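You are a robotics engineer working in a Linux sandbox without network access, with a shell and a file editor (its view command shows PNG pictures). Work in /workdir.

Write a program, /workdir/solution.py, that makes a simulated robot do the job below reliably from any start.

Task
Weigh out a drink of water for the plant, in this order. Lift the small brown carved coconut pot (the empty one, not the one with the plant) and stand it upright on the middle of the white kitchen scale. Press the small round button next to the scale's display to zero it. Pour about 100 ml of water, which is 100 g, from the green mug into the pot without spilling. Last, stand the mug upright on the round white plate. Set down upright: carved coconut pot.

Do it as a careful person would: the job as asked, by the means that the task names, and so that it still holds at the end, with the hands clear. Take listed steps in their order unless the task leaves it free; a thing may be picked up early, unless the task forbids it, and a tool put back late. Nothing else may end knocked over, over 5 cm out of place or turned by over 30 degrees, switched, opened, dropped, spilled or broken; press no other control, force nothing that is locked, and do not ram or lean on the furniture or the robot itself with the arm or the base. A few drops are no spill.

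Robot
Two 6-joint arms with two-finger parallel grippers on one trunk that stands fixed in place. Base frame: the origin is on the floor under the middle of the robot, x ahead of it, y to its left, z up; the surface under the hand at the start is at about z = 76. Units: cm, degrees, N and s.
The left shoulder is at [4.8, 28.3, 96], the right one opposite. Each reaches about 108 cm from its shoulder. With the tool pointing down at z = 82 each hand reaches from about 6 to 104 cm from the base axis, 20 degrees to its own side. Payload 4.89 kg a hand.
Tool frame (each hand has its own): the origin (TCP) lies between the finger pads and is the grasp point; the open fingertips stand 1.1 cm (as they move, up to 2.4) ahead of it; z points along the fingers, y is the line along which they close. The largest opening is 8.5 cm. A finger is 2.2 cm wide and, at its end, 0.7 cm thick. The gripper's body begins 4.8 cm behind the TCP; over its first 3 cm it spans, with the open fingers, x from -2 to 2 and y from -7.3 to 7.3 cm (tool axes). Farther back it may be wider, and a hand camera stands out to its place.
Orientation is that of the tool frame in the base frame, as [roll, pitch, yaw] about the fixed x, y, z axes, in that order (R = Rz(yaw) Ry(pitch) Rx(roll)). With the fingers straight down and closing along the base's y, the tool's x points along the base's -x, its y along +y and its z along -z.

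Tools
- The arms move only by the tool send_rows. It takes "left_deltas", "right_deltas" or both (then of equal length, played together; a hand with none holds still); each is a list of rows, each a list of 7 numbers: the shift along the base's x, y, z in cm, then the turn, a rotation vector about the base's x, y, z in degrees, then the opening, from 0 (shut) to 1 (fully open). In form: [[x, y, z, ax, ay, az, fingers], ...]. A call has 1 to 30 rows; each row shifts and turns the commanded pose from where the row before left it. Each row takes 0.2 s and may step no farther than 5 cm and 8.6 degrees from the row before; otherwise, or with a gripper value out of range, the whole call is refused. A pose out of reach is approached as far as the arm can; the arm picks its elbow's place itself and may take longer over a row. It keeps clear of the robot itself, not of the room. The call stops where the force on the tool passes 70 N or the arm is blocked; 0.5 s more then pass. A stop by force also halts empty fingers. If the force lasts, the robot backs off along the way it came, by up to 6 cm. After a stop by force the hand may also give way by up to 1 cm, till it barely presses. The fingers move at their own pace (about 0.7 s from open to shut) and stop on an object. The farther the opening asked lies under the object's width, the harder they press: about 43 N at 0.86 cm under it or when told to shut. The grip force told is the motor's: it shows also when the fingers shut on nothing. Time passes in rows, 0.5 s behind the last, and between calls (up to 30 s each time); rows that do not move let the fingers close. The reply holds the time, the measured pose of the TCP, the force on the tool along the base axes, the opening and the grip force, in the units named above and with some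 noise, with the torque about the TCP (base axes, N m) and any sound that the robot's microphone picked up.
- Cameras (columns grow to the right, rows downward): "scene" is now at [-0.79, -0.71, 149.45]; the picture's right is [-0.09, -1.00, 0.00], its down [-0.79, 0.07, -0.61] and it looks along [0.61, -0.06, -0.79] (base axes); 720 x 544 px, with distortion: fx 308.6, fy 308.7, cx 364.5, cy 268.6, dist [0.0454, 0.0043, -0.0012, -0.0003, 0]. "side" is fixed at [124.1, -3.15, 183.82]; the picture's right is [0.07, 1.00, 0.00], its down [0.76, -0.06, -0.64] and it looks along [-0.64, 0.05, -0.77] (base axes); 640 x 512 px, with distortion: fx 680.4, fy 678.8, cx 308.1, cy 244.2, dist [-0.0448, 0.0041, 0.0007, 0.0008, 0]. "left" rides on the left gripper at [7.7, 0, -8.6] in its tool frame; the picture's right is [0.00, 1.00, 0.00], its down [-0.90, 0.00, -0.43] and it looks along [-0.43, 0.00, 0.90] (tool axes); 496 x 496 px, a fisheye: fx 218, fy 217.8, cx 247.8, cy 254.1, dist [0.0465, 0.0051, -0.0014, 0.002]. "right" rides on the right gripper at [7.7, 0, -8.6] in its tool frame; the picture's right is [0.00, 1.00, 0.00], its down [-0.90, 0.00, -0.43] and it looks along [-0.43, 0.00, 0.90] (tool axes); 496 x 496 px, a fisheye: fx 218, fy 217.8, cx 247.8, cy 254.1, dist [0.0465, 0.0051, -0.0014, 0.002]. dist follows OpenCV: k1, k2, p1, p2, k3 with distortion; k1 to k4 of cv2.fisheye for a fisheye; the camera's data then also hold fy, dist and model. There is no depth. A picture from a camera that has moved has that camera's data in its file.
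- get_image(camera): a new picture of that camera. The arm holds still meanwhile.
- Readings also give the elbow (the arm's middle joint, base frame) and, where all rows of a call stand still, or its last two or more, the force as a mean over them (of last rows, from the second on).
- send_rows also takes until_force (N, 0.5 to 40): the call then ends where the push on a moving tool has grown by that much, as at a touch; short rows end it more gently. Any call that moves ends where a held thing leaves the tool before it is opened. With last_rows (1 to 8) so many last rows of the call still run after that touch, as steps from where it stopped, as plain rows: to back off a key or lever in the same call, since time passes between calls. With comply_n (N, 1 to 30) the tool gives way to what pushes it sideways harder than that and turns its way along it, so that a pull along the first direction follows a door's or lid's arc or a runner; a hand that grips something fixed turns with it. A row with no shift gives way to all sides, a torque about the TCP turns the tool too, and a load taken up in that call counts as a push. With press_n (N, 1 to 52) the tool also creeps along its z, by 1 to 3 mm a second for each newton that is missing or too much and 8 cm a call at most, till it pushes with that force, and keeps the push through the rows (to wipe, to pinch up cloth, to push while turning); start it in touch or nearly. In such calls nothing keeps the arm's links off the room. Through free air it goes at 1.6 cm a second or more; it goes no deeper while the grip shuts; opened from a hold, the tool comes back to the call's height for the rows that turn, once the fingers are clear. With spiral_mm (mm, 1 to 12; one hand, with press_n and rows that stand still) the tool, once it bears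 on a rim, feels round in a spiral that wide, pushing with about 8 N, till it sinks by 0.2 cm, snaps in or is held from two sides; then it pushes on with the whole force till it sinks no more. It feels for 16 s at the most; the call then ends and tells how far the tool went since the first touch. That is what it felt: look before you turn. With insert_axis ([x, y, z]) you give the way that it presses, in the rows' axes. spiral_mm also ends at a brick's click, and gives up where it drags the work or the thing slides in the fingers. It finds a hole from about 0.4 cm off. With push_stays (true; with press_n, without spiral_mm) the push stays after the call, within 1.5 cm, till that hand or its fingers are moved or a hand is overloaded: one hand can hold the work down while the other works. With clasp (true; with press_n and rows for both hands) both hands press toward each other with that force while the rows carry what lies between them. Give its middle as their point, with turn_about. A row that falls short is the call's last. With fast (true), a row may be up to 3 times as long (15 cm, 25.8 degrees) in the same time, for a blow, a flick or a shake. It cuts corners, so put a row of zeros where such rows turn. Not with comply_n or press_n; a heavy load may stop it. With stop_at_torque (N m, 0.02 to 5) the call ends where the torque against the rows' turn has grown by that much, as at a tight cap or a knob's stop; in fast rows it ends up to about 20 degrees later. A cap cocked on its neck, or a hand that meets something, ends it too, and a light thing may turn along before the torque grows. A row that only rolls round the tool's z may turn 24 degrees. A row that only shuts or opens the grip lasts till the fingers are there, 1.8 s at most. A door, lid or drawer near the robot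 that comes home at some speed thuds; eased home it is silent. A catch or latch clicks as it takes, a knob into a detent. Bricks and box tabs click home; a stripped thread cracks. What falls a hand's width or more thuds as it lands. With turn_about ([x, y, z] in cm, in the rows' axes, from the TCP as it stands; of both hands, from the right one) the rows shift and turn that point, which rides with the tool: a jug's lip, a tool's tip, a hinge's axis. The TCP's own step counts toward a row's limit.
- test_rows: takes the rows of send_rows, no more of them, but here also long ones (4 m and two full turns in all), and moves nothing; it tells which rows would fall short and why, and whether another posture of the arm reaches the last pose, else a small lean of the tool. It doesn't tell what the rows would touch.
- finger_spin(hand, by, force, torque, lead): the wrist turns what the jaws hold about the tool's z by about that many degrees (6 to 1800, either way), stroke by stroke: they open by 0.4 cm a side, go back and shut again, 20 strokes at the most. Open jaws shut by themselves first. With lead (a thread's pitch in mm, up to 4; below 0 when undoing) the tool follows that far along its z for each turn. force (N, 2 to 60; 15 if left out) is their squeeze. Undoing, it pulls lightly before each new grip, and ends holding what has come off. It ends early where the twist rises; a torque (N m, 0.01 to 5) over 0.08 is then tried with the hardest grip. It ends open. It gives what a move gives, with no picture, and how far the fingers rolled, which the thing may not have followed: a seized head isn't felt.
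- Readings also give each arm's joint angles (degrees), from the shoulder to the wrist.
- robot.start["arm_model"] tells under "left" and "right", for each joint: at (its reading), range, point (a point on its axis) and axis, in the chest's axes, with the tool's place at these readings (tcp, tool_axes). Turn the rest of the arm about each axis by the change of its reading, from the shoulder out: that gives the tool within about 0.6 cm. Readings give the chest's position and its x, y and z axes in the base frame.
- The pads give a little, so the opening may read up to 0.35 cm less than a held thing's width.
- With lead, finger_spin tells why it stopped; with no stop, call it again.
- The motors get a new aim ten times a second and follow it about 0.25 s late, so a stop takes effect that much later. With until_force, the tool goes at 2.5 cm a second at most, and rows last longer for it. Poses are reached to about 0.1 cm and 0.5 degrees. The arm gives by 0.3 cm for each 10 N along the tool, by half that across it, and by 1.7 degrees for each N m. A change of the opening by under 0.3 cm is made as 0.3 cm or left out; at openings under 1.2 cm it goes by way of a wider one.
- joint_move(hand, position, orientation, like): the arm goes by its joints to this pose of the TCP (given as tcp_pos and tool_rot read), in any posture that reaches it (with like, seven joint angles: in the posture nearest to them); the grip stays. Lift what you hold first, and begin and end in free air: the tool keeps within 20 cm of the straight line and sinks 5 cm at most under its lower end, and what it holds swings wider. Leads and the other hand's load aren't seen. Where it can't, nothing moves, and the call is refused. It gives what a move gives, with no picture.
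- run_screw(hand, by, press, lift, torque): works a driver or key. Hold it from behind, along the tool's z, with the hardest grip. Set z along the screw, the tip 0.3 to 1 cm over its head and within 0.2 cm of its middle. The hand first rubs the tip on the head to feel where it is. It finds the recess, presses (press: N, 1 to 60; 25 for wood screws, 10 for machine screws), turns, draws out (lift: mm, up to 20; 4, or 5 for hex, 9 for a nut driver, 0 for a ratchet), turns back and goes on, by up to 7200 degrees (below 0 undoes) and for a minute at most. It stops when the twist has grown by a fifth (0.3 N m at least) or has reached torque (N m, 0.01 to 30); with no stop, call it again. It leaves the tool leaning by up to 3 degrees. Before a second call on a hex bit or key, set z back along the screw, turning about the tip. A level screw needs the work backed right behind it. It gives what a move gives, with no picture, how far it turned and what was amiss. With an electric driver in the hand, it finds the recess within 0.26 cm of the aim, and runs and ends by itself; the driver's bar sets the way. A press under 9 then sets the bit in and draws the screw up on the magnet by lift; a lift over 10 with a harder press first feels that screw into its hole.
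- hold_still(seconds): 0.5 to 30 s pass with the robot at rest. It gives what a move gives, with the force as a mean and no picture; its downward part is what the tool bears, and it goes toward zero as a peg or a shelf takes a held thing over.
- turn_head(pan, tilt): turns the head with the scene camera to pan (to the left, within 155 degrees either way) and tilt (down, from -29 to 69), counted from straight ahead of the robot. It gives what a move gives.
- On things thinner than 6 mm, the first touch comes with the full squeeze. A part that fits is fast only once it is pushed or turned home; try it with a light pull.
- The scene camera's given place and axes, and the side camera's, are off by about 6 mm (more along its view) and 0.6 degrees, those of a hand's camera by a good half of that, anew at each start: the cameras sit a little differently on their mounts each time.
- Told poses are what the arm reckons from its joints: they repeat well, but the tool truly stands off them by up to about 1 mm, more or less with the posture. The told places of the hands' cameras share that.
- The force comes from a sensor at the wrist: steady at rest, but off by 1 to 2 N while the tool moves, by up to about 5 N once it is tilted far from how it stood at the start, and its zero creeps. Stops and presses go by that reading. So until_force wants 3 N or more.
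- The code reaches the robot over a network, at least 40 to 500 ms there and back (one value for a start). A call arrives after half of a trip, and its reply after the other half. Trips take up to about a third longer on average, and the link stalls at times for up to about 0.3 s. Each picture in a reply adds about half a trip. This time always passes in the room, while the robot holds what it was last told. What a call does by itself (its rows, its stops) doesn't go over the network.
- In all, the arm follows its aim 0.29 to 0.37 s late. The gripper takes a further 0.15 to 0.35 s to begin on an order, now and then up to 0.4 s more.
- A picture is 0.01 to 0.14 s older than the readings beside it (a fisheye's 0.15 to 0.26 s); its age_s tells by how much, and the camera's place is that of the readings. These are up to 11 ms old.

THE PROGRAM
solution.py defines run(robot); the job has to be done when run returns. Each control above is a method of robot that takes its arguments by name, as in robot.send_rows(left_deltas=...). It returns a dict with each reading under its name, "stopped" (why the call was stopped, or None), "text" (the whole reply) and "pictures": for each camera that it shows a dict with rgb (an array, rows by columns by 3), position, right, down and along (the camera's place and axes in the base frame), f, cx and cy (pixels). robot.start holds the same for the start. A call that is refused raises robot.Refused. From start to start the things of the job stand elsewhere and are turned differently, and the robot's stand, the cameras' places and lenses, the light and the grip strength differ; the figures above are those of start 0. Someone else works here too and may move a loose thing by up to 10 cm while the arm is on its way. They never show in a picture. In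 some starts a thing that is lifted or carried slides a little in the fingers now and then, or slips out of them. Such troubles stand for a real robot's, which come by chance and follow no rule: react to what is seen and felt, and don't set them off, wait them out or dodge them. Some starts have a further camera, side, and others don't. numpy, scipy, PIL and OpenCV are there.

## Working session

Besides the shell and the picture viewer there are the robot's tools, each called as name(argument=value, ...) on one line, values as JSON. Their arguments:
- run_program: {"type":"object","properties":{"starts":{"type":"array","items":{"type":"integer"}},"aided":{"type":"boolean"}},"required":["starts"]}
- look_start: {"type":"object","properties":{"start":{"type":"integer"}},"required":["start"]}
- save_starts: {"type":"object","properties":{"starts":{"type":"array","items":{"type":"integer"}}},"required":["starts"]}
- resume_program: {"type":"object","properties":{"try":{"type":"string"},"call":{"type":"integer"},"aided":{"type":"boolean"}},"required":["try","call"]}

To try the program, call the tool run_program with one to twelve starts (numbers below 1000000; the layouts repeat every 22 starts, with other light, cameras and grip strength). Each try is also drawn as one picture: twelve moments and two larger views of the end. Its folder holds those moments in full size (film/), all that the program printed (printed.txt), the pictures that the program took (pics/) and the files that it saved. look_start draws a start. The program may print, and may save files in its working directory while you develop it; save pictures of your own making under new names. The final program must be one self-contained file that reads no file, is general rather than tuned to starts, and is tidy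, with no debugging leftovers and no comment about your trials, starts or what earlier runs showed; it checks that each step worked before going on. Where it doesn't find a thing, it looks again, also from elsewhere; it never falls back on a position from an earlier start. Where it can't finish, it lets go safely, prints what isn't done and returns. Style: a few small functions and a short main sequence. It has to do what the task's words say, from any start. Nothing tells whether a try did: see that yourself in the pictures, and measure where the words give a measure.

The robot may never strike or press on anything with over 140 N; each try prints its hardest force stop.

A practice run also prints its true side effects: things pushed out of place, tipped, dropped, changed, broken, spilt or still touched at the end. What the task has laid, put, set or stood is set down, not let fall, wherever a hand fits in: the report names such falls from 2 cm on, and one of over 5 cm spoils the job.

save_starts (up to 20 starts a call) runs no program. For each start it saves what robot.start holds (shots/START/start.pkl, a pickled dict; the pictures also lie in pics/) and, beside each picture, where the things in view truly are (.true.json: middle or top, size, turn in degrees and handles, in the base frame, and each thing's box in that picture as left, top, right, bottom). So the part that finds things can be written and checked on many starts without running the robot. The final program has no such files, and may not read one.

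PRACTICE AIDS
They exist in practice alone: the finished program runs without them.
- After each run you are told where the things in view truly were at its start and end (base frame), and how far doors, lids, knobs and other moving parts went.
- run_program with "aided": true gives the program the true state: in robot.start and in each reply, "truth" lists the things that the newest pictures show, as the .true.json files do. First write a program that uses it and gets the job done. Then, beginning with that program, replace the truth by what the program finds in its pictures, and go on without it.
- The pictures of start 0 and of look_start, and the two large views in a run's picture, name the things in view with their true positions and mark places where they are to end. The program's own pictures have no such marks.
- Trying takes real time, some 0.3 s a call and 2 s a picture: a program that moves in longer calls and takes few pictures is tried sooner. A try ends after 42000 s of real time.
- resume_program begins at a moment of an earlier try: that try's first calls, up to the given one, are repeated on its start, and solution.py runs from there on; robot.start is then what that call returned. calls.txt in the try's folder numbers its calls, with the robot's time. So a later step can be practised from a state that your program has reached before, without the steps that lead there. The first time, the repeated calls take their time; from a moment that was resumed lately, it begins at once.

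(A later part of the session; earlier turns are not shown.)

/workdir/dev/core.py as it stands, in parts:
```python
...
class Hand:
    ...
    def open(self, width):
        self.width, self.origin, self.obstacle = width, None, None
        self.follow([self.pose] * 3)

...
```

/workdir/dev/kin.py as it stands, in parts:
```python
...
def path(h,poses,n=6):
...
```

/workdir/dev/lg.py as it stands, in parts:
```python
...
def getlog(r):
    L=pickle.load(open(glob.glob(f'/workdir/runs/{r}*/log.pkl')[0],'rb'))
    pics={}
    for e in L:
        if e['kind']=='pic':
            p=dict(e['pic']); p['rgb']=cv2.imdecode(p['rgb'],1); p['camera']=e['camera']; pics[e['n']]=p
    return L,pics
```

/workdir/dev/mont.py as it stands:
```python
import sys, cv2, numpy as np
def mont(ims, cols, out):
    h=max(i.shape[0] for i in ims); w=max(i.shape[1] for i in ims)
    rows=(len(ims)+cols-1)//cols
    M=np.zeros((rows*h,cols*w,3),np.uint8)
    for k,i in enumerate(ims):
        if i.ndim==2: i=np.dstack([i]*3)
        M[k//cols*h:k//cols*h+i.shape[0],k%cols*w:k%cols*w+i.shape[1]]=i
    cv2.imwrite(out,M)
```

```bash
cd /workdir; sed -n 420,730p dev/core.py
```

```text
            self.move(backed(self.pose, 5))
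        self.travel(PARKED[self.name])


def persist(step, hand, job):
    """Do a step with one hand, beginning afresh if it fails. The hand ends empty and parked."""
    for _ in range(5):
        try:
            return step(hand, job)
        except (Failed, hand.robot.Refused) as failure:
            reason = str(failure)
        finally:
            hand.withdraw()
    raise Failed(reason)


def find(robot, name):
    """Look for a thing with the head's camera, from several directions if need be, then with the hands'."""
    for camera, *head in [("scene", -5, 55), ("scene", 15, 48), ("scene", -25, 62), ("left",), ("right",)]:
        if head:
            robot.turn_head(pan=head[0], tilt=head[1])
        found = spot(View(robot.get_image(camera=camera)["pictures"][camera]), name)
        if found is not None:
            return found
    raise Failed(f"the {name} can't be found standing on the table")


def settle_over(hand, name, thing, viewpoint):
    """Move to the thing's viewpoint and look, until it is seen where it was thought to be."""
    for _ in range(4):
        hand.move(viewpoint(thing))
        thing, before = SEE[name](hand.look(), thing), thing
        if thing is None:
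            break
        if apart(thing, before) < 0.8:
            hand.move(viewpoint(thing))
            return thing
    raise NotThere(f"the {name} can't be made out from near by")


def carry_to(hand, name, thing, viewpoint):
    """Settle over a thing with a load in the hand. If the thing has been moved, go back and find it anew."""
    start = hand.pose
    for _ in range(2):
        with suppress(NotThere):
            return settle_over(hand, name, thing, viewpoint)
        hand.move(start)
        thing = find(hand.robot, name)
    return settle_over(hand, name, thing, viewpoint)


def weigh(hand, scale):
    """What the scale shows, once two looks from different places agree."""
    start, readings = hand.pose, []
    for x, z in [(0, 0), (-2, 0), (-4, 2), (0, 3), (-6, 0), (-3, 5)]:
        hand.move(start + np.r_[x * toward(scale[3]) + z * UP, 0, 0, 0])
        readings.append(read_display(hand.look(), scale))
        if readings[-1] is not None and readings[-1] in readings[:-1]:
            hand.move(start)
            return readings[-1]
    raise Failed("the scale's display can't be read")


def calibrate(hand, job):
    """Find how the hand's camera sits on its mount, by seeing the scale's panel from five sides."""
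    def marks(scale):
        return np.array([on_scale(scale, BUTTON), on_scale(scale, (DISPLAY[0], 2))])

    def misses(values):
        pixels = [view.remount(values[:6]).project(marks(values[6:])) - at for view, at in sightings]
        return np.r_[np.ravel(pixels), 0.5 * values[:6]]

    scale, sightings = find(hand.robot, "scale"), []
    for x, y, z, *angles in [(3, 0, 22, 180, 0, 0), (3, 2, 11, 230, 30, 0), (7, -3, 11, 230, -15, 0),
                             (1, -6, 11, 135, -15, 0), (2, -3, 11, 150, 8, 0)]:
        (hand.move if sightings else hand.travel)(np.r_[on_scale(scale, DISPLAY) + [x, y, z], angles])
        view = hand.look()
        scale = see_scale(view, scale)
        if scale is None:
            raise NotThere("the scale can't be made out from near by")
        sightings.append((view, view.project(marks(scale))))
    best = least_squares(misses, np.r_[hand.mount, scale])
    if abs(best.fun[:-6]).max() > 2:
        raise Failed("the views of the scale don't agree")
    hand.mount, job.scale = best.x[:6], best.x[6:]


# ---------------------------------------------------------------- the pot and the scale

def pot_pose(mouth, heading, roll):
    """The pose in which the fingers pinch the pot's sloping wall."""
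    return backed(np.r_[mouth[:3] + 2.6 * toward(heading + 90), heading, 0, roll], 0.5)


def pick_pot(hand):
    """Take the pot by its wall, with the hand's narrow side to the plant, and lift it."""
    mouth, plant, mug = (find(hand.robot, name) for name in ("pot", "plant", "mug"))

    def grip(mouth):
        return pot_pose(mouth, np.clip(heading_of(mouth[:2] - plant[:2]), -135, -60) % 360, 36)

    if apart(mouth, plant) < 9:
        raise Failed("the pot can't be told from the plant's")
    hand.open(1.9)
    hand.travel(raised(backed(grip(mouth), 4.5), 6))
    for height in (6, 0):
        mouth = settle_over(hand, "pot", mouth, lambda m: raised(backed(grip(m), 4.5), height))
    if hand.feel(grip(mouth), 4) > 0.8:
        raise Failed("the fingers didn't get over the pot's wall")
    hand.take(0.3, 1.3, mug)
    hand.move(pot_pose(np.r_[mouth[:2], TABLE_Z + SCALE_HEIGHT + CLEARANCE + POT_HEIGHT], hand.pose[3], 40))


def mouth_on(scale):
    """Where the mouth of the pot is when it stands on the middle of the scale."""
    return on_scale(scale, PAN) + POT_HEIGHT * UP


def see_pot_on(hand, scale, slack=2.0):
    """See that the pot stands on the middle of the scale. Gives its mouth."""
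    mouth = see_mouth(hand.look(), mouth_on(scale))
    if mouth is None or apart(mouth, mouth_on(scale)) > slack:
        raise PotAstray
    return mouth


def stand_pot_on_scale(hand, job):
    def over(scale):
        return pot_pose(mouth_on(scale) + CLEARANCE * UP, 290, 40)

    pick_pot(hand)
    job.scale = carry_to(hand, "scale", job.scale, over)
    hand.put_down(CLEARANCE)
    see_pot_on(hand, job.scale, slack=1.2)


def check_pot(hand, job):
    """Look from above whether the pot still stands where it was put."""
    hand.travel(np.r_[mouth_on(job.scale) + 5 * toward(job.scale[3]) + 11 * UP, hand.wound(job.scale[3] + 180), 0, 0])
    see_pot_on(hand, job.scale)


def zero_scale(hand, job):
    """Press the button with the shut fingers, and see the display go to nought."""
    def over(scale):
        return np.r_[on_scale(scale, BUTTON) + 5 * UP, hand.wound(scale[3] + 180), 0, 0]

    hand.open(0)
    check_pot(hand, job)
    hand.move(raised(over(job.scale), 12))
    if hand.feel(over(job.scale), 4) > 0.5:
        raise Failed("the way down to the button isn't free")
    job.scale = settle_over(hand, "scale", job.scale, over)
    hand.feel(raised(over(job.scale), -3.2), 5)
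    hand.move(over(job.scale))
    if weigh(hand, job.scale) > 1:
        raise Failed("the scale didn't go to zero")


# ---------------------------------------------------------------- the mug

def mug_grip(hand, mug):
    """The pose that takes the mug across its body from above, with the handle behind the fingers."""
    headings = [hand.wound(mug[3] + 180 + turn) for turn in range(-38, 39, 4)]
    for heading in sorted(headings, key=lambda h: (h < 70, abs(h - 180))):
        grip = np.r_[mug[:3] - 2.7 * UP, heading, 25, 0]
        if hand.reaches([backed(grip, 13), grip]):
            return grip
    raise Failed("the mug is out of reach")


def mug_pose(hand, rim, heading, tilt=0.0):
    """The pose that puts the middle of the held mug's rim at this place, tipped toward the heading."""
    offset, lean = hand.hold
    return np.r_[rim - orientation(heading, lean - tilt, 0).apply(offset), hand.wound(heading), lean - tilt, 0]


def carried_at(place):
    """Where the mug's rim is when it is carried low over this place."""
    return np.r_[place[:2], TABLE_Z + PLATE_HEIGHT + CLEARANCE + MUG_HEIGHT]


def check_hold(hand):
    """See how the mug lies in the fingers now, as it may have slid. Gives the angle by which it has swung back."""
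    view, pose, (offset, lean) = hand.look(), hand.pose, hand.hold
    turn = orientation(*pose[3:])
    rim = see_held_mug(view, np.r_[pose[:3] + turn.apply(offset), lean - pose[4]], pose[3])
    if rim is not None:
        hand.hold = turn.inv().apply(rim[:3] - pose[:3]), pose[4] + rim[3]
        hand.origin[4] = hand.hold[1]
    if rim is None or np.linalg.norm(hand.hold[0]) < 1.2 or not 9 < hand.hold[1] < 37:
        raise Failed("the mug isn't held well")
    return lean - hand.hold[1]


def pick_mug(hand, obstacle):
    """Take the mug and lift it."""
    def above(mug):
        return np.r_[mug[:3] + [6, 0, 12], 180, 0, 0]

    mug = find(hand.robot, "mug")
    hand.open(8.5)
    hand.travel(above(mug))
    mug = settle_over(hand, "mug", mug, above)
    for way in (13, 6):
        mug = settle_over(hand, "mug", mug, lambda m: backed(mug_grip(hand, m), way))
    if hand.feel(mug_grip(hand, mug), 4) > 0.5:
        raise Failed("the fingers didn't get round the mug")
    hand.take(7, 7.8, obstacle)
    hand.hold = orientation(*hand.pose[3:]).inv().apply(mug[:3] - hand.pose[:3]), hand.pose[4]
    check_hold(hand)
    hand.move(mug_pose(hand, carried_at(mug), hand.pose[3]))
    check_hold(hand)


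def tip_mug(hand, job, tilt):
    """Tip the mug over the pot and back in one go: a slow or halting stream would run down its side."""
    def pose(tilt):
        sin, cos = np.sin(np.radians(tilt)), np.cos(np.radians(tilt))
        lip = mouth + np.interp(tilt, *LIP_HEIGHTS) * UP
        return mug_pose(hand, lip + 3.6 * (sin * UP - cos * toward(heading)), heading, tilt)

    check_hold(hand)
    start, heading, mouth = hand.pose, job.scale[3] + 90, see_pot_on(hand, job.scale)
    try:
        hand.move(pose(DRY_TILT))
        see_pot_on(hand, job.scale)
        job.wet = True
        tilts = [*np.arange(tilt, DRY_TILT, -4)[::-1], *[tilt] * 4, *np.arange(tilt - 8, DRY_TILT, -8), DRY_TILT]
        hand.follow([pose(t) for t in tilts])
        if hand.reply["stopped"]:
            raise Failed("the pouring was stopped")
    finally:
        hand.move(start)
    swung = check_hold(hand)
    job.tilt = tilt - swung if swung > 2 else tilt


def pour(hand, job):
    """Pour a part of the drink, then tip the mug as much farther as the scale says is missing."""
    def beside(away, height):
        heading = job.scale[3] + 90
        return mug_pose(hand, carried_at(mouth_on(job.scale) - away * toward(heading)) + height * UP, heading)

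    for place in [(19, 0), (19, 11), (11, 11)]:  # near the pot, the mug's foot is higher than the pot
        hand.move(beside(*place))
    try:
        for _ in range(8):
            job.grams = weigh(hand, job.scale)
            if job.grams >= WANTED - NEAR_ENOUGH or job.tilt == LAST_TILT:
                break
            enough = job.tilt + (WANTED - job.grams) / GRAMS_PER_DEGREE
            tip_mug(hand, job, np.clip(enough, FIRST_TILT, LAST_TILT))
    finally:
        hand.move(beside(19, 11))


def stand_mug_on_plate(hand, job):
    def over(plate):
        return mug_pose(hand, carried_at(plate), 120)

    check_hold(hand)
    job.plate = carry_to(hand, "plate", job.plate, over)
    check_hold(hand)
    hand.move(over(job.plate))
    hand.put_down(PLATE_HEIGHT + CLEARANCE - PLATE_FLOOR)
    mug = see_mug(hand.look(), np.r_[job.plate[:2], TABLE_Z + PLATE_FLOOR + MUG_HEIGHT])
    if mug is None or apart(mug, job.plate) > 2:
        raise Failed("the mug doesn't stand on the middle of the plate")


def pour_and_stand_mug_on_plate(hand, job):
    check_pot(hand, job)
    pick_mug(hand, mouth_on(job.scale))
    pour(hand, job)
    stand_mug_on_plate(hand, job)


# ---------------------------------------------------------------- the job

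def work_through(to_do, job):
    """Do the steps in order, striking them off. A pot that was moved is stood back and, if still dry, zeroed anew."""
    steps = list(to_do)
    for _ in range(20):
        try:
            persist(*to_do[0], job)
            del to_do[0]
        except PotAstray:
            to_do[:] = [step for step in steps if step in to_do or step == steps[0] or not job.wet]
        if not to_do:
            return
    raise Failed("the pot doesn't stay on the middle of the scale")


def run(robot):
    left, right, job = Hand(robot, "left"), Hand(robot, "right"), Job()
    to_do = [(stand_pot_on_scale, left), (zero_scale, right), (pour_and_stand_mug_on_plate, right), (check_pot, right)]
    try:
        left.travel(PARKED["left"])
        persist(calibrate, right, job)
        persist(calibrate, left, job)
        job.plate = find(robot, "plate")
        work_through(to_do, job)
        print("Done:" if abs(job.grams - WANTED) <= 10 else "Not done:", f"the pot holds {job.grams} g of water.")
    except (Failed, robot.Refused) as failure:
        print(f"Not done: {', '.join(step.__name__.replace('_', ' ') for step, _ in to_do)}. Reason: {failure}.")
```

```bash
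cd /workdir; cat dev/debug.py; cat dev/lg.py; cat runs/028_start127/printed.txt; ls runs | tail -30
```

```text
# ======================= debug wrappers (practice only)
import pickle as _pk, time as _tm, traceback as _tb
_LOG = []; _T = {}; _N = [0]; _run = run; _t0 = _tm.time(); _now = [0]
def _true(name):
    t = _T.get({'see_mouth': 'carved coconut bowl', 'see_mug': 'mug', 'see_plate': 'dessert plate', 'see_scale': 'kitchen scale pan'}[name])
    if t is None: return None
    if name == 'see_mouth': return np.array(t['centre']) + [0, 0, 5.9]
    if name == 'see_mug': return np.r_[np.array(t['centre']) - 1.5 * toward(t['yaw']) + [0, 0, 4.2], t['yaw'] % 360]
    if name == 'see_plate': return np.array(t['centre']) + [0, 0, 1]
    return np.r_[np.array(t['top']) - 1.8 * toward(t['yaw'] + 90), (t['yaw'] + 270) % 360 - 180]
_fit = fit; _share = [0]
def fit(*a, **k):
    r = _fit(*a, **k); _share[0] = r[1]; return r
def _wrap(name):
    f = globals()[name]
    def g(view, guess, *a):
        r = f(view, guess, *a); t = _true(name)
        _LOG.append(dict(kind=name, n=_N[0], guess=guess, result=r, true=t, mount=getattr(view, '_mount', None), share=_share[0]))
        if r is None: print(f'[{_N[0]}] {name} NONE share {_share[0]:.2f} guess', np.round(guess, 1), 'true', t)
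        elif apart(r, guess) > 2.3: print(f'[{_N[0]}] {name} far', np.round(guess, 1), np.round(r, 1))
        return r
    globals()[name] = g
for _n in ('see_mouth', 'see_mug', 'see_plate', 'see_scale'): _wrap(_n)
SEE.update(pot=see_mouth, plate=see_plate, mug=see_mug, scale=see_scale)
_rd = read_display
def read_display(view, scale):
    r = _rd(view, scale); _LOG.append(dict(kind='read', n=_N[0], scale=scale, result=r, mount=view._mount)); return r
_w = weigh
def weigh(hand, scale):
    k = len(_LOG)
    try: return _w(hand, scale)
    finally: print('weigh', [e['result'] for e in _LOG[k:] if e['kind'] == 'read'])
_sp = spot
def spot(view, name):
    r = _sp(view, name); _LOG.append(dict(kind='spot', n=_N[0], name=name, result=r))
    if r is None: print(f'[{_N[0]}] spot {name} NONE')
    return r
_tip = tip_mug
def tip_mug(hand, job, tilt):
    _tip(hand, job, tilt); _LOG.append(dict(kind='tip', n=_N[0], tilt=tilt, hold=hand.hold)); print(f'tip {tilt:.1f} -> {job.tilt:.1f} lean {hand.hold[1]:.1f}')
_ch = check_hold
def check_hold(hand):
    old = hand.hold
    try: return _ch(hand)
    finally:
        _LOG.append(dict(kind='hold', n=_N[0], old=old, new=hand.hold, share=_share[0], pose=hand.pose, mount=hand.mount))
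        if np.linalg.norm(old[0] - hand.hold[0]) > 0.25 or abs(old[1] - hand.hold[1]) > 2 or _share[0] < 0.65: print(f'[{_N[0]}] hold', old[0].round(2), round(old[1], 1), '->', hand.hold[0].round(2), round(hand.hold[1], 1), 'share', round(_share[0], 2))
def _step(name):
    f = globals()[name]
    def g(*a):
        try: return f(*a)
        except Exception as e: print(f'FAIL [{_N[0]}] t={_now[0]} {name}:', repr(e)[:300], [x.name for x in _tb.extract_tb(e.__traceback__)][2:]); raise
    g.__name__ = name; globals()[name] = g
for _n in ('calibrate', 'stand_pot_on_scale', 'zero_scale', 'pour_and_stand_mug_on_plate', 'check_pot'): _step(_n)
_look = Hand.look
def _look2(self):
    v = _look(self); v._mount = self.mount.copy()
    _LOG.append(dict(kind='look', n=_N[0], hand=self.name, pose=self.pose, mount=self.mount.copy(), force=self.reading('contact_force'), width=self.reading('gripper_width'), truth=dict(_T), caller=[f.name for f in _tb.extract_stack()[-4:-1]]))
    return v
Hand.look = _look2
_feel = Hand.feel
def _feel2(self, goal, force):
    r = _feel(self, goal, force); _LOG.append(dict(kind='feel', n=_N[0], left=r, force=force, caller=_tb.extract_stack()[-2].name, pose=self.pose, F=self.reading('contact_force'), width=self.reading('gripper_width'))); return r
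Hand.feel = _feel2
class _Spy:
    def __init__(s, r): s._r = r; s.start = r.start; s.Refused = r.Refused
    def __getattr__(s, k):
        f = getattr(s._r, k)
        def g(**a):
            r = f(**a); _now[0] = r.get('time', _now[0])
            if k == 'get_image':
                _N[0] += 1
                p = dict(r['pictures'][a['camera']]); p['rgb'] = cv2.imencode('.png', p['rgb'])[1]
                _LOG.append(dict(kind='pic', n=_N[0], camera=a['camera'], pic=p))
            else: _LOG.append(dict(kind='call', n=_N[0], call=k, args=a, text=r['text']))
            t = r.get('truth')
            if t: _T.update({x['name']: x for x in (t['things'] if isinstance(t, dict) else t)})
            heard = [l for l in r['text'].split('\n') if 'heard' in l and l != 'heard: click']
            if k != 'test_rows' and (r.get('stopped') and 'as was asked' not in r['stopped'] or heard): print('!', k, r.get('time'), (r.get('stopped') or '')[:200], heard)
            return r
        return g
def run(robot):
    np.set_printoptions(suppress=True, linewidth=200)
    try:
        spy = _Spy(robot); _run(spy); spy.get_image(camera='scene')
    finally:
        _pk.dump(_LOG, open('log.pkl', 'wb')); print('real', round(_tm.time() - _t0), 'robot', _now[0])
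import sys,glob,pickle; sys.path.insert(0,'/workdir/dev')
import cv2, numpy as np
from mont import mont
np.set_printoptions(suppress=True,linewidth=200,precision=3)
def getlog(r):
    L=pickle.load(open(glob.glob(f'/workdir/runs/{r}*/log.pkl')[0],'rb'))
    pics={}
    for e in L:
        if e['kind']=='pic':
            p=dict(e['pic']); p['rgb']=cv2.imdecode(p['rgb'],1); p['camera']=e['camera']; pics[e['n']]=p
    return L,pics
weigh [0, 0]
[33] hold [ 1.18  0.04 -2.43] 25.5 -> [ 1.18  0.04 -2.43] 25.5 share 0.36
FAIL [33] t=254.8 pour_and_stand_mug_on_plate: Failed("the mug isn't held well") ['pick_mug', 'check_hold', 'check_hold']
[41] hold [ 1.28  0.03 -2.3 ] 25.8 -> [0.2  0.05 0.62] 20.5 share 0.67
FAIL [41] t=317.8 pour_and_stand_mug_on_plate: Failed("the mug isn't held well") ['pick_mug', 'check_hold', 'check_hold']
[49] hold [ 1.33  0.03 -2.43] 25.1 -> [ 1.33  0.03 -2.43] 25.1 share 0.32
FAIL [49] t=382.6 pour_and_stand_mug_on_plate: Failed("the mug isn't held well") ['pick_mug', 'check_hold', 'check_hold']
weigh [0, 0]
[63] hold [ 1.    0.1  -2.44] 24.5 -> [ 0.2   0.09 -2.34] 10.5 share 0.77
tip 60.0 -> 46.0 lean 10.5
weigh [6, 6]
tip 65.4 -> 65.4 lean 10.7
weigh [89, 89]
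[75] hold [ 0.21  0.11 -2.33] 10.4 -> [-0.24  0.12 -2.01] 4.8 share 0.63
FAIL [75] t=546.3 pour_and_stand_mug_on_plate: Failed("the mug isn't held well") ['pour', 'tip_mug', 'tip_mug', 'check_hold', 'check_hold']
weigh [98, 98]
Done: the pot holds 98 g of water.
real 3046 robot 694.2
020_start117
020_start118
020_start119
020_start120
020_start121
021_start118
022_start118
023_start118
024_start118
025_start118
026_start114
026_start118
026_start121
026_start56
027_start114
027_start118
027_start121
027_start56
028_start122
028_start123
028_start124
028_start125
028_start126
028_start127
028_start128
028_start129
028_start130
028_start131
028_start132
028_start133
```

```bash
cd /workdir; cat dev/mont.py; cat > /tmp/v127.py <<'E'
import sys; sys.path.insert(0,'/workdir/dev')
from lg import *
L,P=getlog('028_start127')
ims=[]
for n in (32,33,40,41,48,49,56,57):
    im=P[n]['rgb'].copy(); cv2.putText(im,str(n),(10,30),0,1,(255,0,0),2); ims.append(im)
M=np.vstack([np.hstack(ims[:4]),np.hstack(ims[4:])])
cv2.imwrite('/tmp/m127.png',M[...,::-1])
for e in L:
    if e['kind']=='call' and 31<=e['n']<=34 or e['kind']=='call' and 39<=e['n']<=42:
        t=e['text'].split('\n'); print(e['n'],e['call'],[l for l in t if l.startswith('right_') and ('tcp' in l or 'force' in l or 'width' in l or 'moment' in l) or l.startswith('time') or 'stop' in l or 'heard' in l])
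E
python3 /tmp/v127.py
```

```text
import sys, cv2, numpy as np
def mont(ims, cols, out):
    h=max(i.shape[0] for i in ims); w=max(i.shape[1] for i in ims)
    rows=(len(ims)+cols-1)//cols
    M=np.zeros((rows*h,cols*w,3),np.uint8)
    for k,i in enumerate(ims):
        if i.ndim==2: i=np.dstack([i]*3)
        M[k//cols*h:k//cols*h+i.shape[0],k%cols*w:k%cols*w+i.shape[1]]=i
    cv2.imwrite(out,M)
31 test_rows []
31 send_rows ['time: 239.7', 'right_tcp_pos: [36.64, -8.88, 87.3]', 'right_contact_force: [-0.1, -1.0, 0.9]', 'right_moment: [0.12, -0.09, -0.05]', 'right_gripper_width: 8.52', 'right_grasp_force: 0.1']
31 test_rows []
31 send_rows ['time: 246.2', 'right_tcp_pos: [34.04, -8.85, 81.78]', 'right_contact_force: [1.0, -1.1, 0.9]', 'right_moment: [0.15, 0.06, -0.07]', 'right_gripper_width: 8.52', 'right_grasp_force: 0.1']
31 send_rows ['time: 248.8', 'right_tcp_pos: [34.06, -8.88, 81.8]', 'right_contact_force: [1.2, -1.3, 1.3]', 'right_mean force: [1.09, -0.4, 1.53]', 'right_moment: [0.09, 0.09, -0.03]', 'right_gripper_width: 7.36', 'right_grasp_force: 25.4']
31 hold_still ['time: 250.2', 'right_tcp_pos: [34.07, -8.88, 81.8]', 'right_contact_force: [0.9, -0.4, 2.7]', 'right_mean force: [1.45, -0.5, 1.66]', 'right_moment: [0.11, -0.06, -0.04]', 'right_gripper_width: 7.36', 'right_grasp_force: 25.7']
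32 send_rows ['time: 253.2', 'right_tcp_pos: [34.11, -8.89, 85.3]', 'right_contact_force: [0.8, -0.1, -0.2]', 'right_moment: [0.01, 0.11, -0.03]', 'right_gripper_width: 7.28', 'right_grasp_force: 24.2']
32 hold_still ['time: 254.8', 'right_tcp_pos: [34.11, -8.9, 85.31]', 'right_contact_force: [2.2, 0.0, -1.1]', 'right_mean force: [1.68, -0.39, 0.21]', 'right_moment: [0.06, 0.21, -0.03]', 'right_gripper_width: 7.28', 'right_grasp_force: 24.1']
33 send_rows ['time: 257.0', 'right_tcp_pos: [34.1, -8.91, 85.3]', 'right_contact_force: [2.0, -0.9, -3.1]', 'right_moment: [0.11, 0.17, -0.05]', 'right_gripper_width: 7.28', 'right_grasp_force: 24.9', "stopped in row 2 (right hand): the force on the tool changed by as much as was asked; the commanded pose now lies on the row's line, as far along as the tool got"]
33 send_rows ['time: 258.5', 'right_tcp_pos: [34.09, -8.91, 85.31]', 'right_contact_force: [1.2, -0.6, -3.7]', 'right_moment: [0.11, 0.1, -0.05]', 'right_gripper_width: 7.28', 'right_grasp_force: 24.0', "stopped in row 3 (right hand): the force on the tool changed by as much as was asked; the commanded pose now lies on the row's line, as far along as the tool got"]
33 send_rows ['time: 260.5', 'right_tcp_pos: [34.09, -8.91, 85.31]', 'right_contact_force: [1.8, -0.5, -0.1]', 'right_mean force: [1.37, -0.59, -0.47]', 'right_moment: [0.07, 0.22, -0.02]', 'right_gripper_width: 8.52', 'right_grasp_force: 0.2']
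33 send_rows ['time: 262.6', 'right_tcp_pos: [36.7, -9.03, 90.74]', 'right_contact_force: [0.7, -0.9, 0.0]', 'right_moment: [0.11, 0.09, -0.06]', 'right_gripper_width: 8.52', 'right_grasp_force: 0.0']
33 send_rows ['time: 264.3', 'right_tcp_pos: [36.7, -9.03, 90.73]', 'right_contact_force: [0.7, -0.9, 0.1]', 'right_mean force: [0.6, -0.98, 0.09]', 'right_moment: [0.11, 0.06, -0.05]', 'right_gripper_width: 8.52', 'right_grasp_force: 0.0']
33 send_rows ['time: 266.4', 'right_tcp_pos: [38.81, -9.06, 95.29]', 'right_contact_force: [0.4, 0.0, 0.0]', 'right_moment: [0.01, 0.05, -0.01]', 'right_gripper_width: 8.52', 'right_grasp_force: 0.0']
33 send_rows ['time: 268.2', 'right_tcp_pos: [38.8, -9.08, 100.04]', 'right_contact_force: [0.7, -1.2, 0.0]', 'right_moment: [0.16, 0.08, -0.08]', 'right_gripper_width: 8.52', 'right_grasp_force: 0.1']
33 send_rows ['time: 271.7', 'right_tcp_pos: [45.95, -46.01, 115.92]', 'right_contact_force: [0.0, 0.0, -0.3]', 'right_moment: [-0.01, 0.01, 0.0]', 'right_gripper_width: 8.52', 'right_grasp_force: 0.0']
33 send_rows ['time: 275.3', 'right_tcp_pos: [72.01, -15.0, 100.6]', 'right_contact_force: [-0.4, -0.2, 0.0]', 'right_moment: [0.02, -0.1, 0.02]', 'right_gripper_width: 8.52', 'right_grasp_force: 0.3']
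33 hold_still ['time: 276.8', 'right_tcp_pos: [71.99, -15.01, 100.63]', 'right_contact_force: [-0.4, 0.9, -0.3]', 'right_mean force: [-0.17, 0.65, -0.1]', 'right_moment: [-0.12, -0.06, 0.02]', 'right_gripper_width: 8.52', 'right_grasp_force: 0.1']
34 turn_head ['time: 278.9', 'right_tcp_pos: [71.99, -15.01, 100.63]', 'right_contact_force: [0.1, 0.7, -0.5]', 'right_moment: [-0.1, 0.01, 0.01]', 'right_gripper_width: 8.52', 'right_grasp_force: 0.0']
39 test_rows []
39 test_rows []
39 send_rows ['time: 309.3', 'right_tcp_pos: [33.64, -8.99, 81.83]', 'right_contact_force: [0.8, -0.9, 0.9]', 'right_moment: [0.12, 0.03, -0.05]', 'right_gripper_width: 8.52', 'right_grasp_force: 0.1']
39 send_rows ['time: 311.9', 'right_tcp_pos: [33.65, -9.08, 81.84]', 'right_contact_force: [0.8, -1.2, 3.1]', 'right_mean force: [1.02, -0.12, 0.96]', 'right_moment: [0.13, 0.06, -0.05]', 'right_gripper_width: 7.2', 'right_grasp_force: 25.6']
39 hold_still ['time: 313.3', 'right_tcp_pos: [33.65, -9.09, 81.84]', 'right_contact_force: [1.5, -0.4, 0.8]', 'right_mean force: [1.31, -0.85, 1.24]', 'right_moment: [0.03, 0.1, -0.02]', 'right_gripper_width: 7.2', 'right_grasp_force: 26.5']
40 send_rows ['time: 316.4', 'right_tcp_pos: [33.66, -8.91, 85.18]', 'right_contact_force: [0.6, -0.9, -3.9]', 'right_moment: [0.1, 0.06, -0.07]', 'right_gripper_width: 7.24', 'right_grasp_force: 25.6']
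40 hold_still ['time: 317.8', 'right_tcp_pos: [33.63, -8.91, 85.27]', 'right_contact_force: [0.5, -1.2, -3.9]', 'right_mean force: [0.51, -1.28, -4.09]', 'right_moment: [0.16, 0.02, -0.09]', 'right_gripper_width: 7.24', 'right_grasp_force: 25.3']
41 send_rows ['time: 320.0', 'right_tcp_pos: [33.6, -8.9, 85.17]', 'right_contact_force: [1.0, -0.5, -2.9]', 'right_moment: [0.07, -0.03, -0.03]', 'right_gripper_width: 7.24', 'right_grasp_force: 25.8', "stopped in row 2 (right hand): the force on the tool changed by as much as was asked; the commanded pose now lies on the row's line, as far along as the tool got"]
41 send_rows ['time: 321.4', 'right_tcp_pos: [33.59, -8.9, 85.17]', 'right_contact_force: [0.8, -0.3, -2.3]', 'right_moment: [0.01, 0.01, -0.03]', 'right_gripper_width: 7.24', 'right_grasp_force: 25.3', "stopped in row 3 (right hand): the force on the tool changed by as much as was asked; the commanded pose now lies on the row's line, as far along as the tool got"]
41 send_rows ['time: 323.4', 'right_tcp_pos: [33.59, -8.9, 85.17]', 'right_contact_force: [0.9, -0.4, 0.8]', 'right_mean force: [0.96, -0.57, -0.05]', 'right_moment: [0.05, 0.05, -0.04]', 'right_gripper_width: 8.48', 'right_grasp_force: 0.0']
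41 send_rows ['time: 325.4', 'right_tcp_pos: [36.27, -8.97, 90.55]', 'right_contact_force: [0.7, 0.2, -0.3]', 'right_moment: [-0.04, 0.08, 0.01]', 'right_gripper_width: 8.48', 'right_grasp_force: 0.0']
41 send_rows ['time: 327.1', 'right_tcp_pos: [36.27, -8.96, 90.54]', 'right_contact_force: [0.5, -0.4, -0.3]', 'right_mean force: [0.53, 0.06, -0.1]', 'right_moment: [0.04, 0.05, -0.03]', 'right_gripper_width: 8.48', 'right_grasp_force: 0.2']
41 send_rows ['time: 329.1', 'right_tcp_pos: [38.48, -8.91, 95.09]', 'right_contact_force: [0.6, -0.9, 0.0]', 'right_moment: [0.11, 0.05, -0.06]', 'right_gripper_width: 8.48', 'right_grasp_force: 0.2']
41 send_rows ['time: 331.1', 'right_tcp_pos: [38.44, -8.92, 100.01]', 'right_contact_force: [0.9, -0.8, 0.0]', 'right_moment: [0.11, 0.09, -0.05]', 'right_gripper_width: 8.48', 'right_grasp_force: 0.1']
41 send_rows ['time: 334.5', 'right_tcp_pos: [45.97, -46.04, 115.97]', 'right_contact_force: [-0.1, 0.7, -0.4]', 'right_moment: [-0.1, -0.02, 0.01]', 'right_gripper_width: 8.48', 'right_grasp_force: 0.0']
41 send_rows ['time: 338.1', 'right_tcp_pos: [72.0, -15.02, 100.56]', 'right_contact_force: [-0.7, -0.1, 0.1]', 'right_moment: [0.02, -0.12, 0.02]', 'right_gripper_width: 8.48', 'right_grasp_force: 0.0']
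41 hold_still ['time: 339.5', 'right_tcp_pos: [72.0, -15.03, 100.56]', 'right_contact_force: [-0.6, -0.4, 0.0]', 'right_mean force: [-0.73, -0.33, 0.01]', 'right_moment: [0.06, -0.1, 0.01]', 'right_gripper_width: 8.48', 'right_grasp_force: 0.0']
42 turn_head ['time: 341.7', 'right_tcp_pos: [72.0, -15.03, 100.56]', 'right_contact_force: [-0.6, -0.3, -0.1]', 'right_moment: [0.04, -0.1, 0.0]', 'right_gripper_width: 8.48', 'right_grasp_force: 0.0']
```

View /tmp/m127.png

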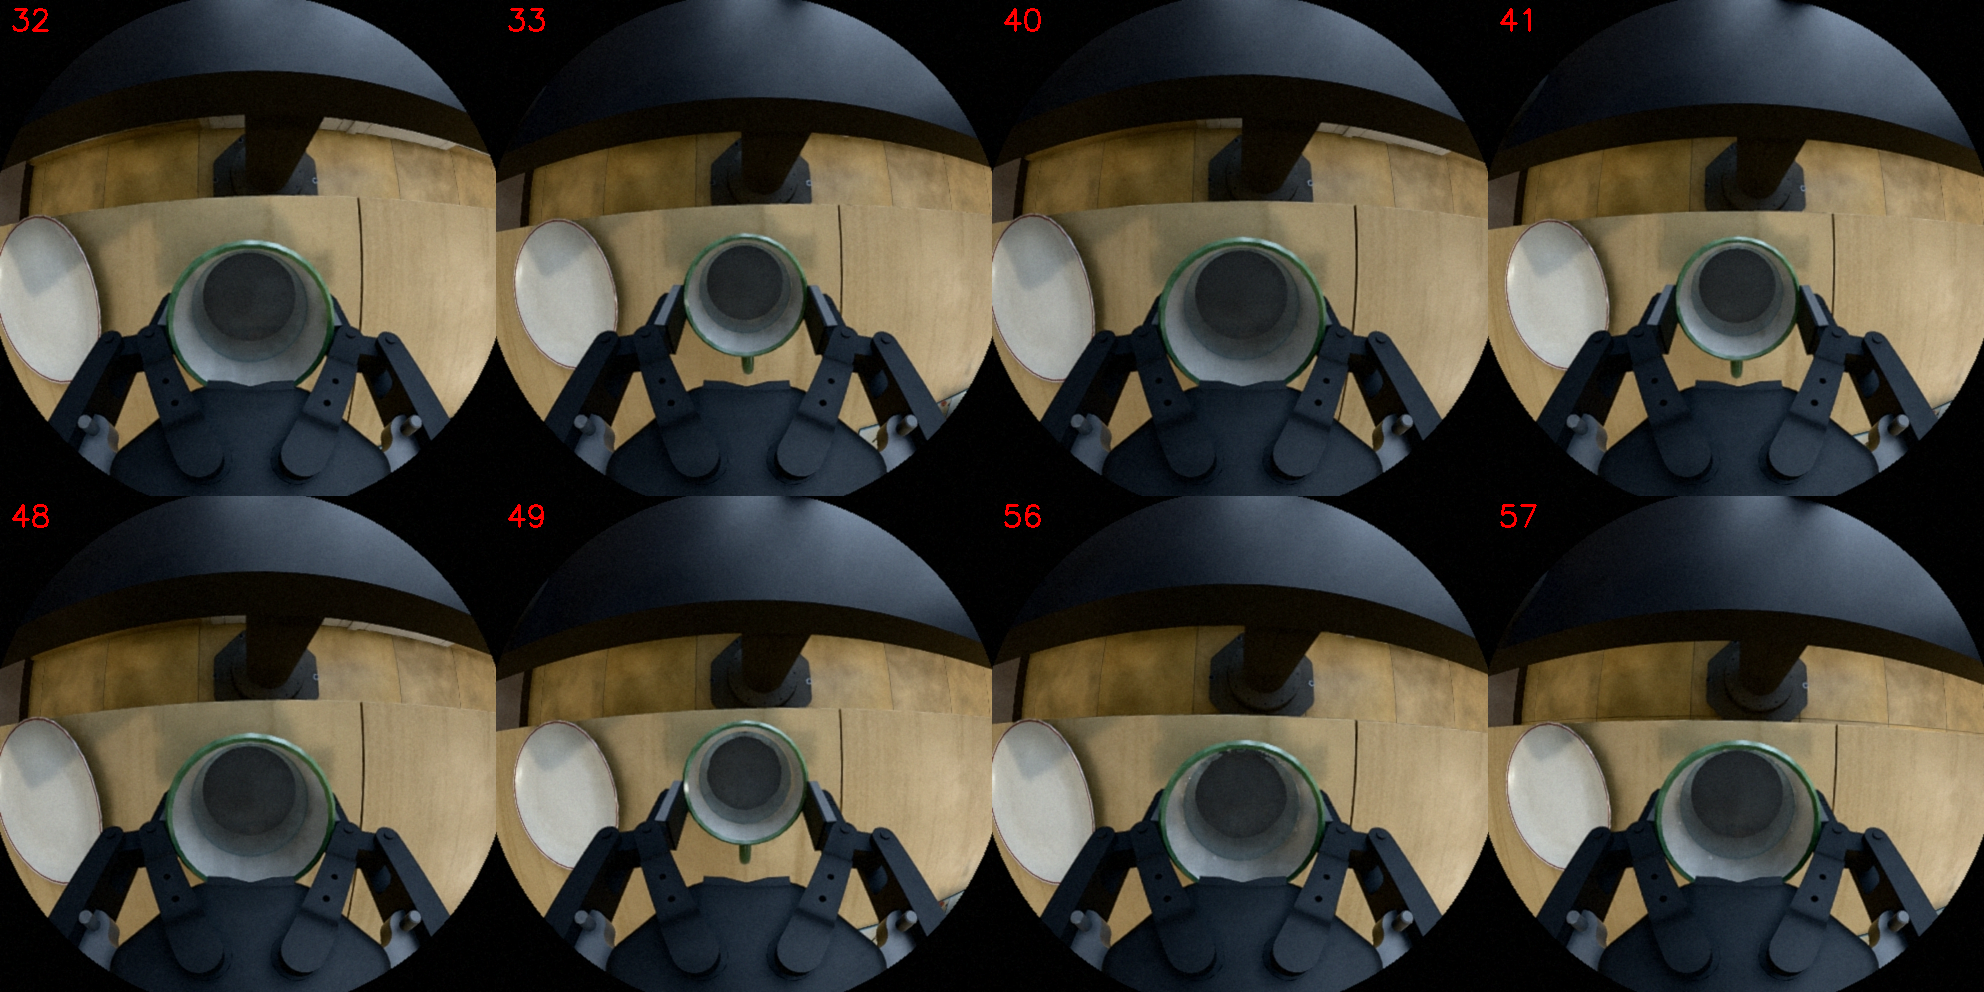

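```bash
cd /workdir; cat dev/grips.py; for r in 015 020 028; do python3 dev/grips.py $r; done 2>&1 | head -120
```

```text
from lg import *
import re,os
for d in sorted(sum([glob.glob(f'/workdir/runs/{r}_*') for r in sys.argv[1:]],[])):
    if not os.path.exists(d+'/log.pkl'): continue
    L=pickle.load(open(d+'/log.pkl','rb'))
    pw=[];mf=[];pf=[];leans=[]
    for e in L:
        if e['kind']=='call' and e['call']!='test_rows':
            g=lambda k: float(re.search(k+r': ([-\d.]+)',e['text']).group(1))
            if g('left_grasp_force')>5 and g('left_gripper_width')<1.5: pw.append(g('left_gripper_width')); pf.append(g('left_grasp_force'))
            if g('right_grasp_force')>5 and g('right_gripper_width')>6: mf.append(g('right_grasp_force'))
        if e['kind']=='hold': leans.append(round(e['new'][1]))
    print(os.path.basename(d),'potF',round(np.median(pf)) if pf else None,'w',*pw,'| mugF',round(np.median(mf)) if mf else None,*leans)
015_start56 potF 32 w 0.63 0.63 0.63 0.63 0.63 0.63 | mugF 33 24 24 22 17 15 14
015_start57 potF 40 w 0.71 0.71 0.71 0.71 0.71 0.71 0.71 | mugF None
015_start58 potF 27 w 0.48 0.48 0.48 0.48 0.48 0.48 0.48 | mugF 28 25 24 25 25 25 25
015_start59 potF 20 w 0.73 0.73 0.73 0.73 0.73 0.73 0.73 | mugF 20 26 26 25 26 25 26
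015_start60 potF 38 w 0.71 0.71 0.64 0.64 0.64 0.64 0.64 0.64 | mugF 37 26 26 26 26 25 19
015_start61 potF 20 w 0.65 0.48 0.48 0.48 0.48 0.48 0.48 | mugF None
015_start62 potF 25 w 0.64 0.64 0.64 0.64 0.64 0.64 0.64 | mugF 25 25 25 25 25 25 26
015_start63 potF 30 w 0.47 0.47 0.47 0.47 0.47 0.47 0.47 | mugF 32 26 26 25 26 26 27
015_start64 potF 36 w 0.61 0.61 0.61 0.61 0.61 0.61 0.61 | mugF 37 25 25 25 26 25 26
015_start65 potF 41 w 0.56 0.56 0.56 0.56 0.56 0.56 0.56 | mugF None
020_start110 potF 32 w 0.67 0.67 0.67 0.67 0.67 0.67 | mugF 30 25 25 18 19 19 19 16 15
020_start111 potF 28 w 0.68 0.68 0.68 0.68 0.68 0.68 | mugF 27 25 25 25 25 25 25 25 26
020_start112 potF 20 w 0.61 0.61 0.43 0.43 0.43 | mugF 19 25 25 24 25 24 25 25 25
020_start113 potF 43 w 0.69 0.69 0.69 0.69 0.69 0.69 | mugF 43 25 25 25 26 25 26 25 25
020_start114 potF 38 w 0.57 0.57 0.57 0.57 0.57 | mugF 38 25 25 21 21 21 21 21 18
020_start115 potF 28 w 0.49 0.49 0.49 0.49 0.49 0.49 | mugF 30 26 26 25 25 25 25 25 26
020_start116 potF 39 w 0.51 0.51 0.51 0.51 0.51 | mugF 40 25 25 24 25 25 26 25 26
020_start117 potF 35 w 0.64 0.64 0.64 0.64 0.64 | mugF 36 25 24 24 25 24 25 24 24
020_start118 potF 38 w 0.64 0.64 0.0 | mugF None
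020_start119 potF 24 w 0.43 0.43 0.43 0.43 0.43 | mugF 27 25 24 24 26 25 26 25 25
020_start120 potF 34 w 0.73 0.73 0.73 0.73 0.73 0.73 | mugF 34 26 26 26 26 26 26 26 26
020_start121 potF 20 w 0.71 0.71 0.71 0.71 0.71 0.71 | mugF 18 26 26 22 22 25 26 18 12 12 12 12 12 12 11
028_start122 potF 23 w 0.68 0.68 0.68 0.68 0.68 0.68 | mugF 23 25 25 25 25 25 25 25 25
028_start123 potF 28 w 0.54 0.54 0.44 0.44 0.44 | mugF 30 25 24 18 19 18 19 19 15
028_start124 potF 33 w 0.68 0.68 0.68 0.68 0.68 0.68 | mugF 33 25 26 25 25 25 26 26 26
028_start125 potF 24 w 0.71 0.71 0.71 0.71 0.71 0.71 | mugF 24 26 26 5 25 26 26 25 25 26 25 26
028_start126 potF 38 w 0.68 0.68 0.68 0.68 0.68 | mugF 38 25 25 25 26 25 25 25 25
028_start127 potF 23 w 0.48 0.48 0.48 0.48 0.48 0.44 | mugF 26 25 25 26 20 25 25 25 25 24 11 11 11 10 5 25 25 25 25
028_start128 potF 42 w 0.6 0.6 0.6 0.6 0.6 | mugF 42 25 25 25 25 25 25 25 25
028_start129 potF 22 w 0.59 0.59 0.59 0.59 0.59 | mugF 23 26 25 25 25 25 25 25 25
028_start130 potF 37 w 0.72 0.72 0.72 0.72 0.72 0.72 | mugF 37 25 26 20 22 21 22 21 21
028_start131 potF 42 w 0.53 0.53 0.53 0.53 0.53 0.53 | mugF 43 26 26 26 26 26 26 26 26
028_start132 potF 24 w 0.72 0.72 0.72 0.72 0.72 | mugF 23 25 25 25 22 21 21 21 17
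028_start133 potF 34 w 0.55 0.55 0.55 0.55 0.55 | mugF 36 25 25 25 25 25 25 25 25
```

```bash
cd /workdir; python3 - <<'E'
s=open('dev/core.py').read()
old='''    for _ in range(5):
        try:
            return step(hand, job)'''
assert s.count(old)==1
s=s.replace(old,old.replace('range(5)','range(9)'))
open('dev/core.py','w').write(s)
E
cp dev/core.py solution.py; python3 -m pyflakes solution.py 2>&1 | head; awk 'length>120' solution.py; grep -n "open(\|pickle\|truth\|print(" solution.py; python3 -c "import solution"; rm -rf __pycache__
```

```text
python3.13: No module named pyflakes
391:    def open(self, width):
400:            self.open(self.width)
408:        self.open(self.width)
418:        self.open(self.width)
523:    hand.open(1.9)
567:    hand.open(0)
621:    hand.open(8.5)
723:        print("Done:" if abs(job.grams - WANTED) <= 10 else "Not done:", f"the pot holds {job.grams} g of water.")
725:        print(f"Not done: {', '.join(step.__name__.replace('_', ' ') for step, _ in to_do)}. Reason: {failure}.")
```

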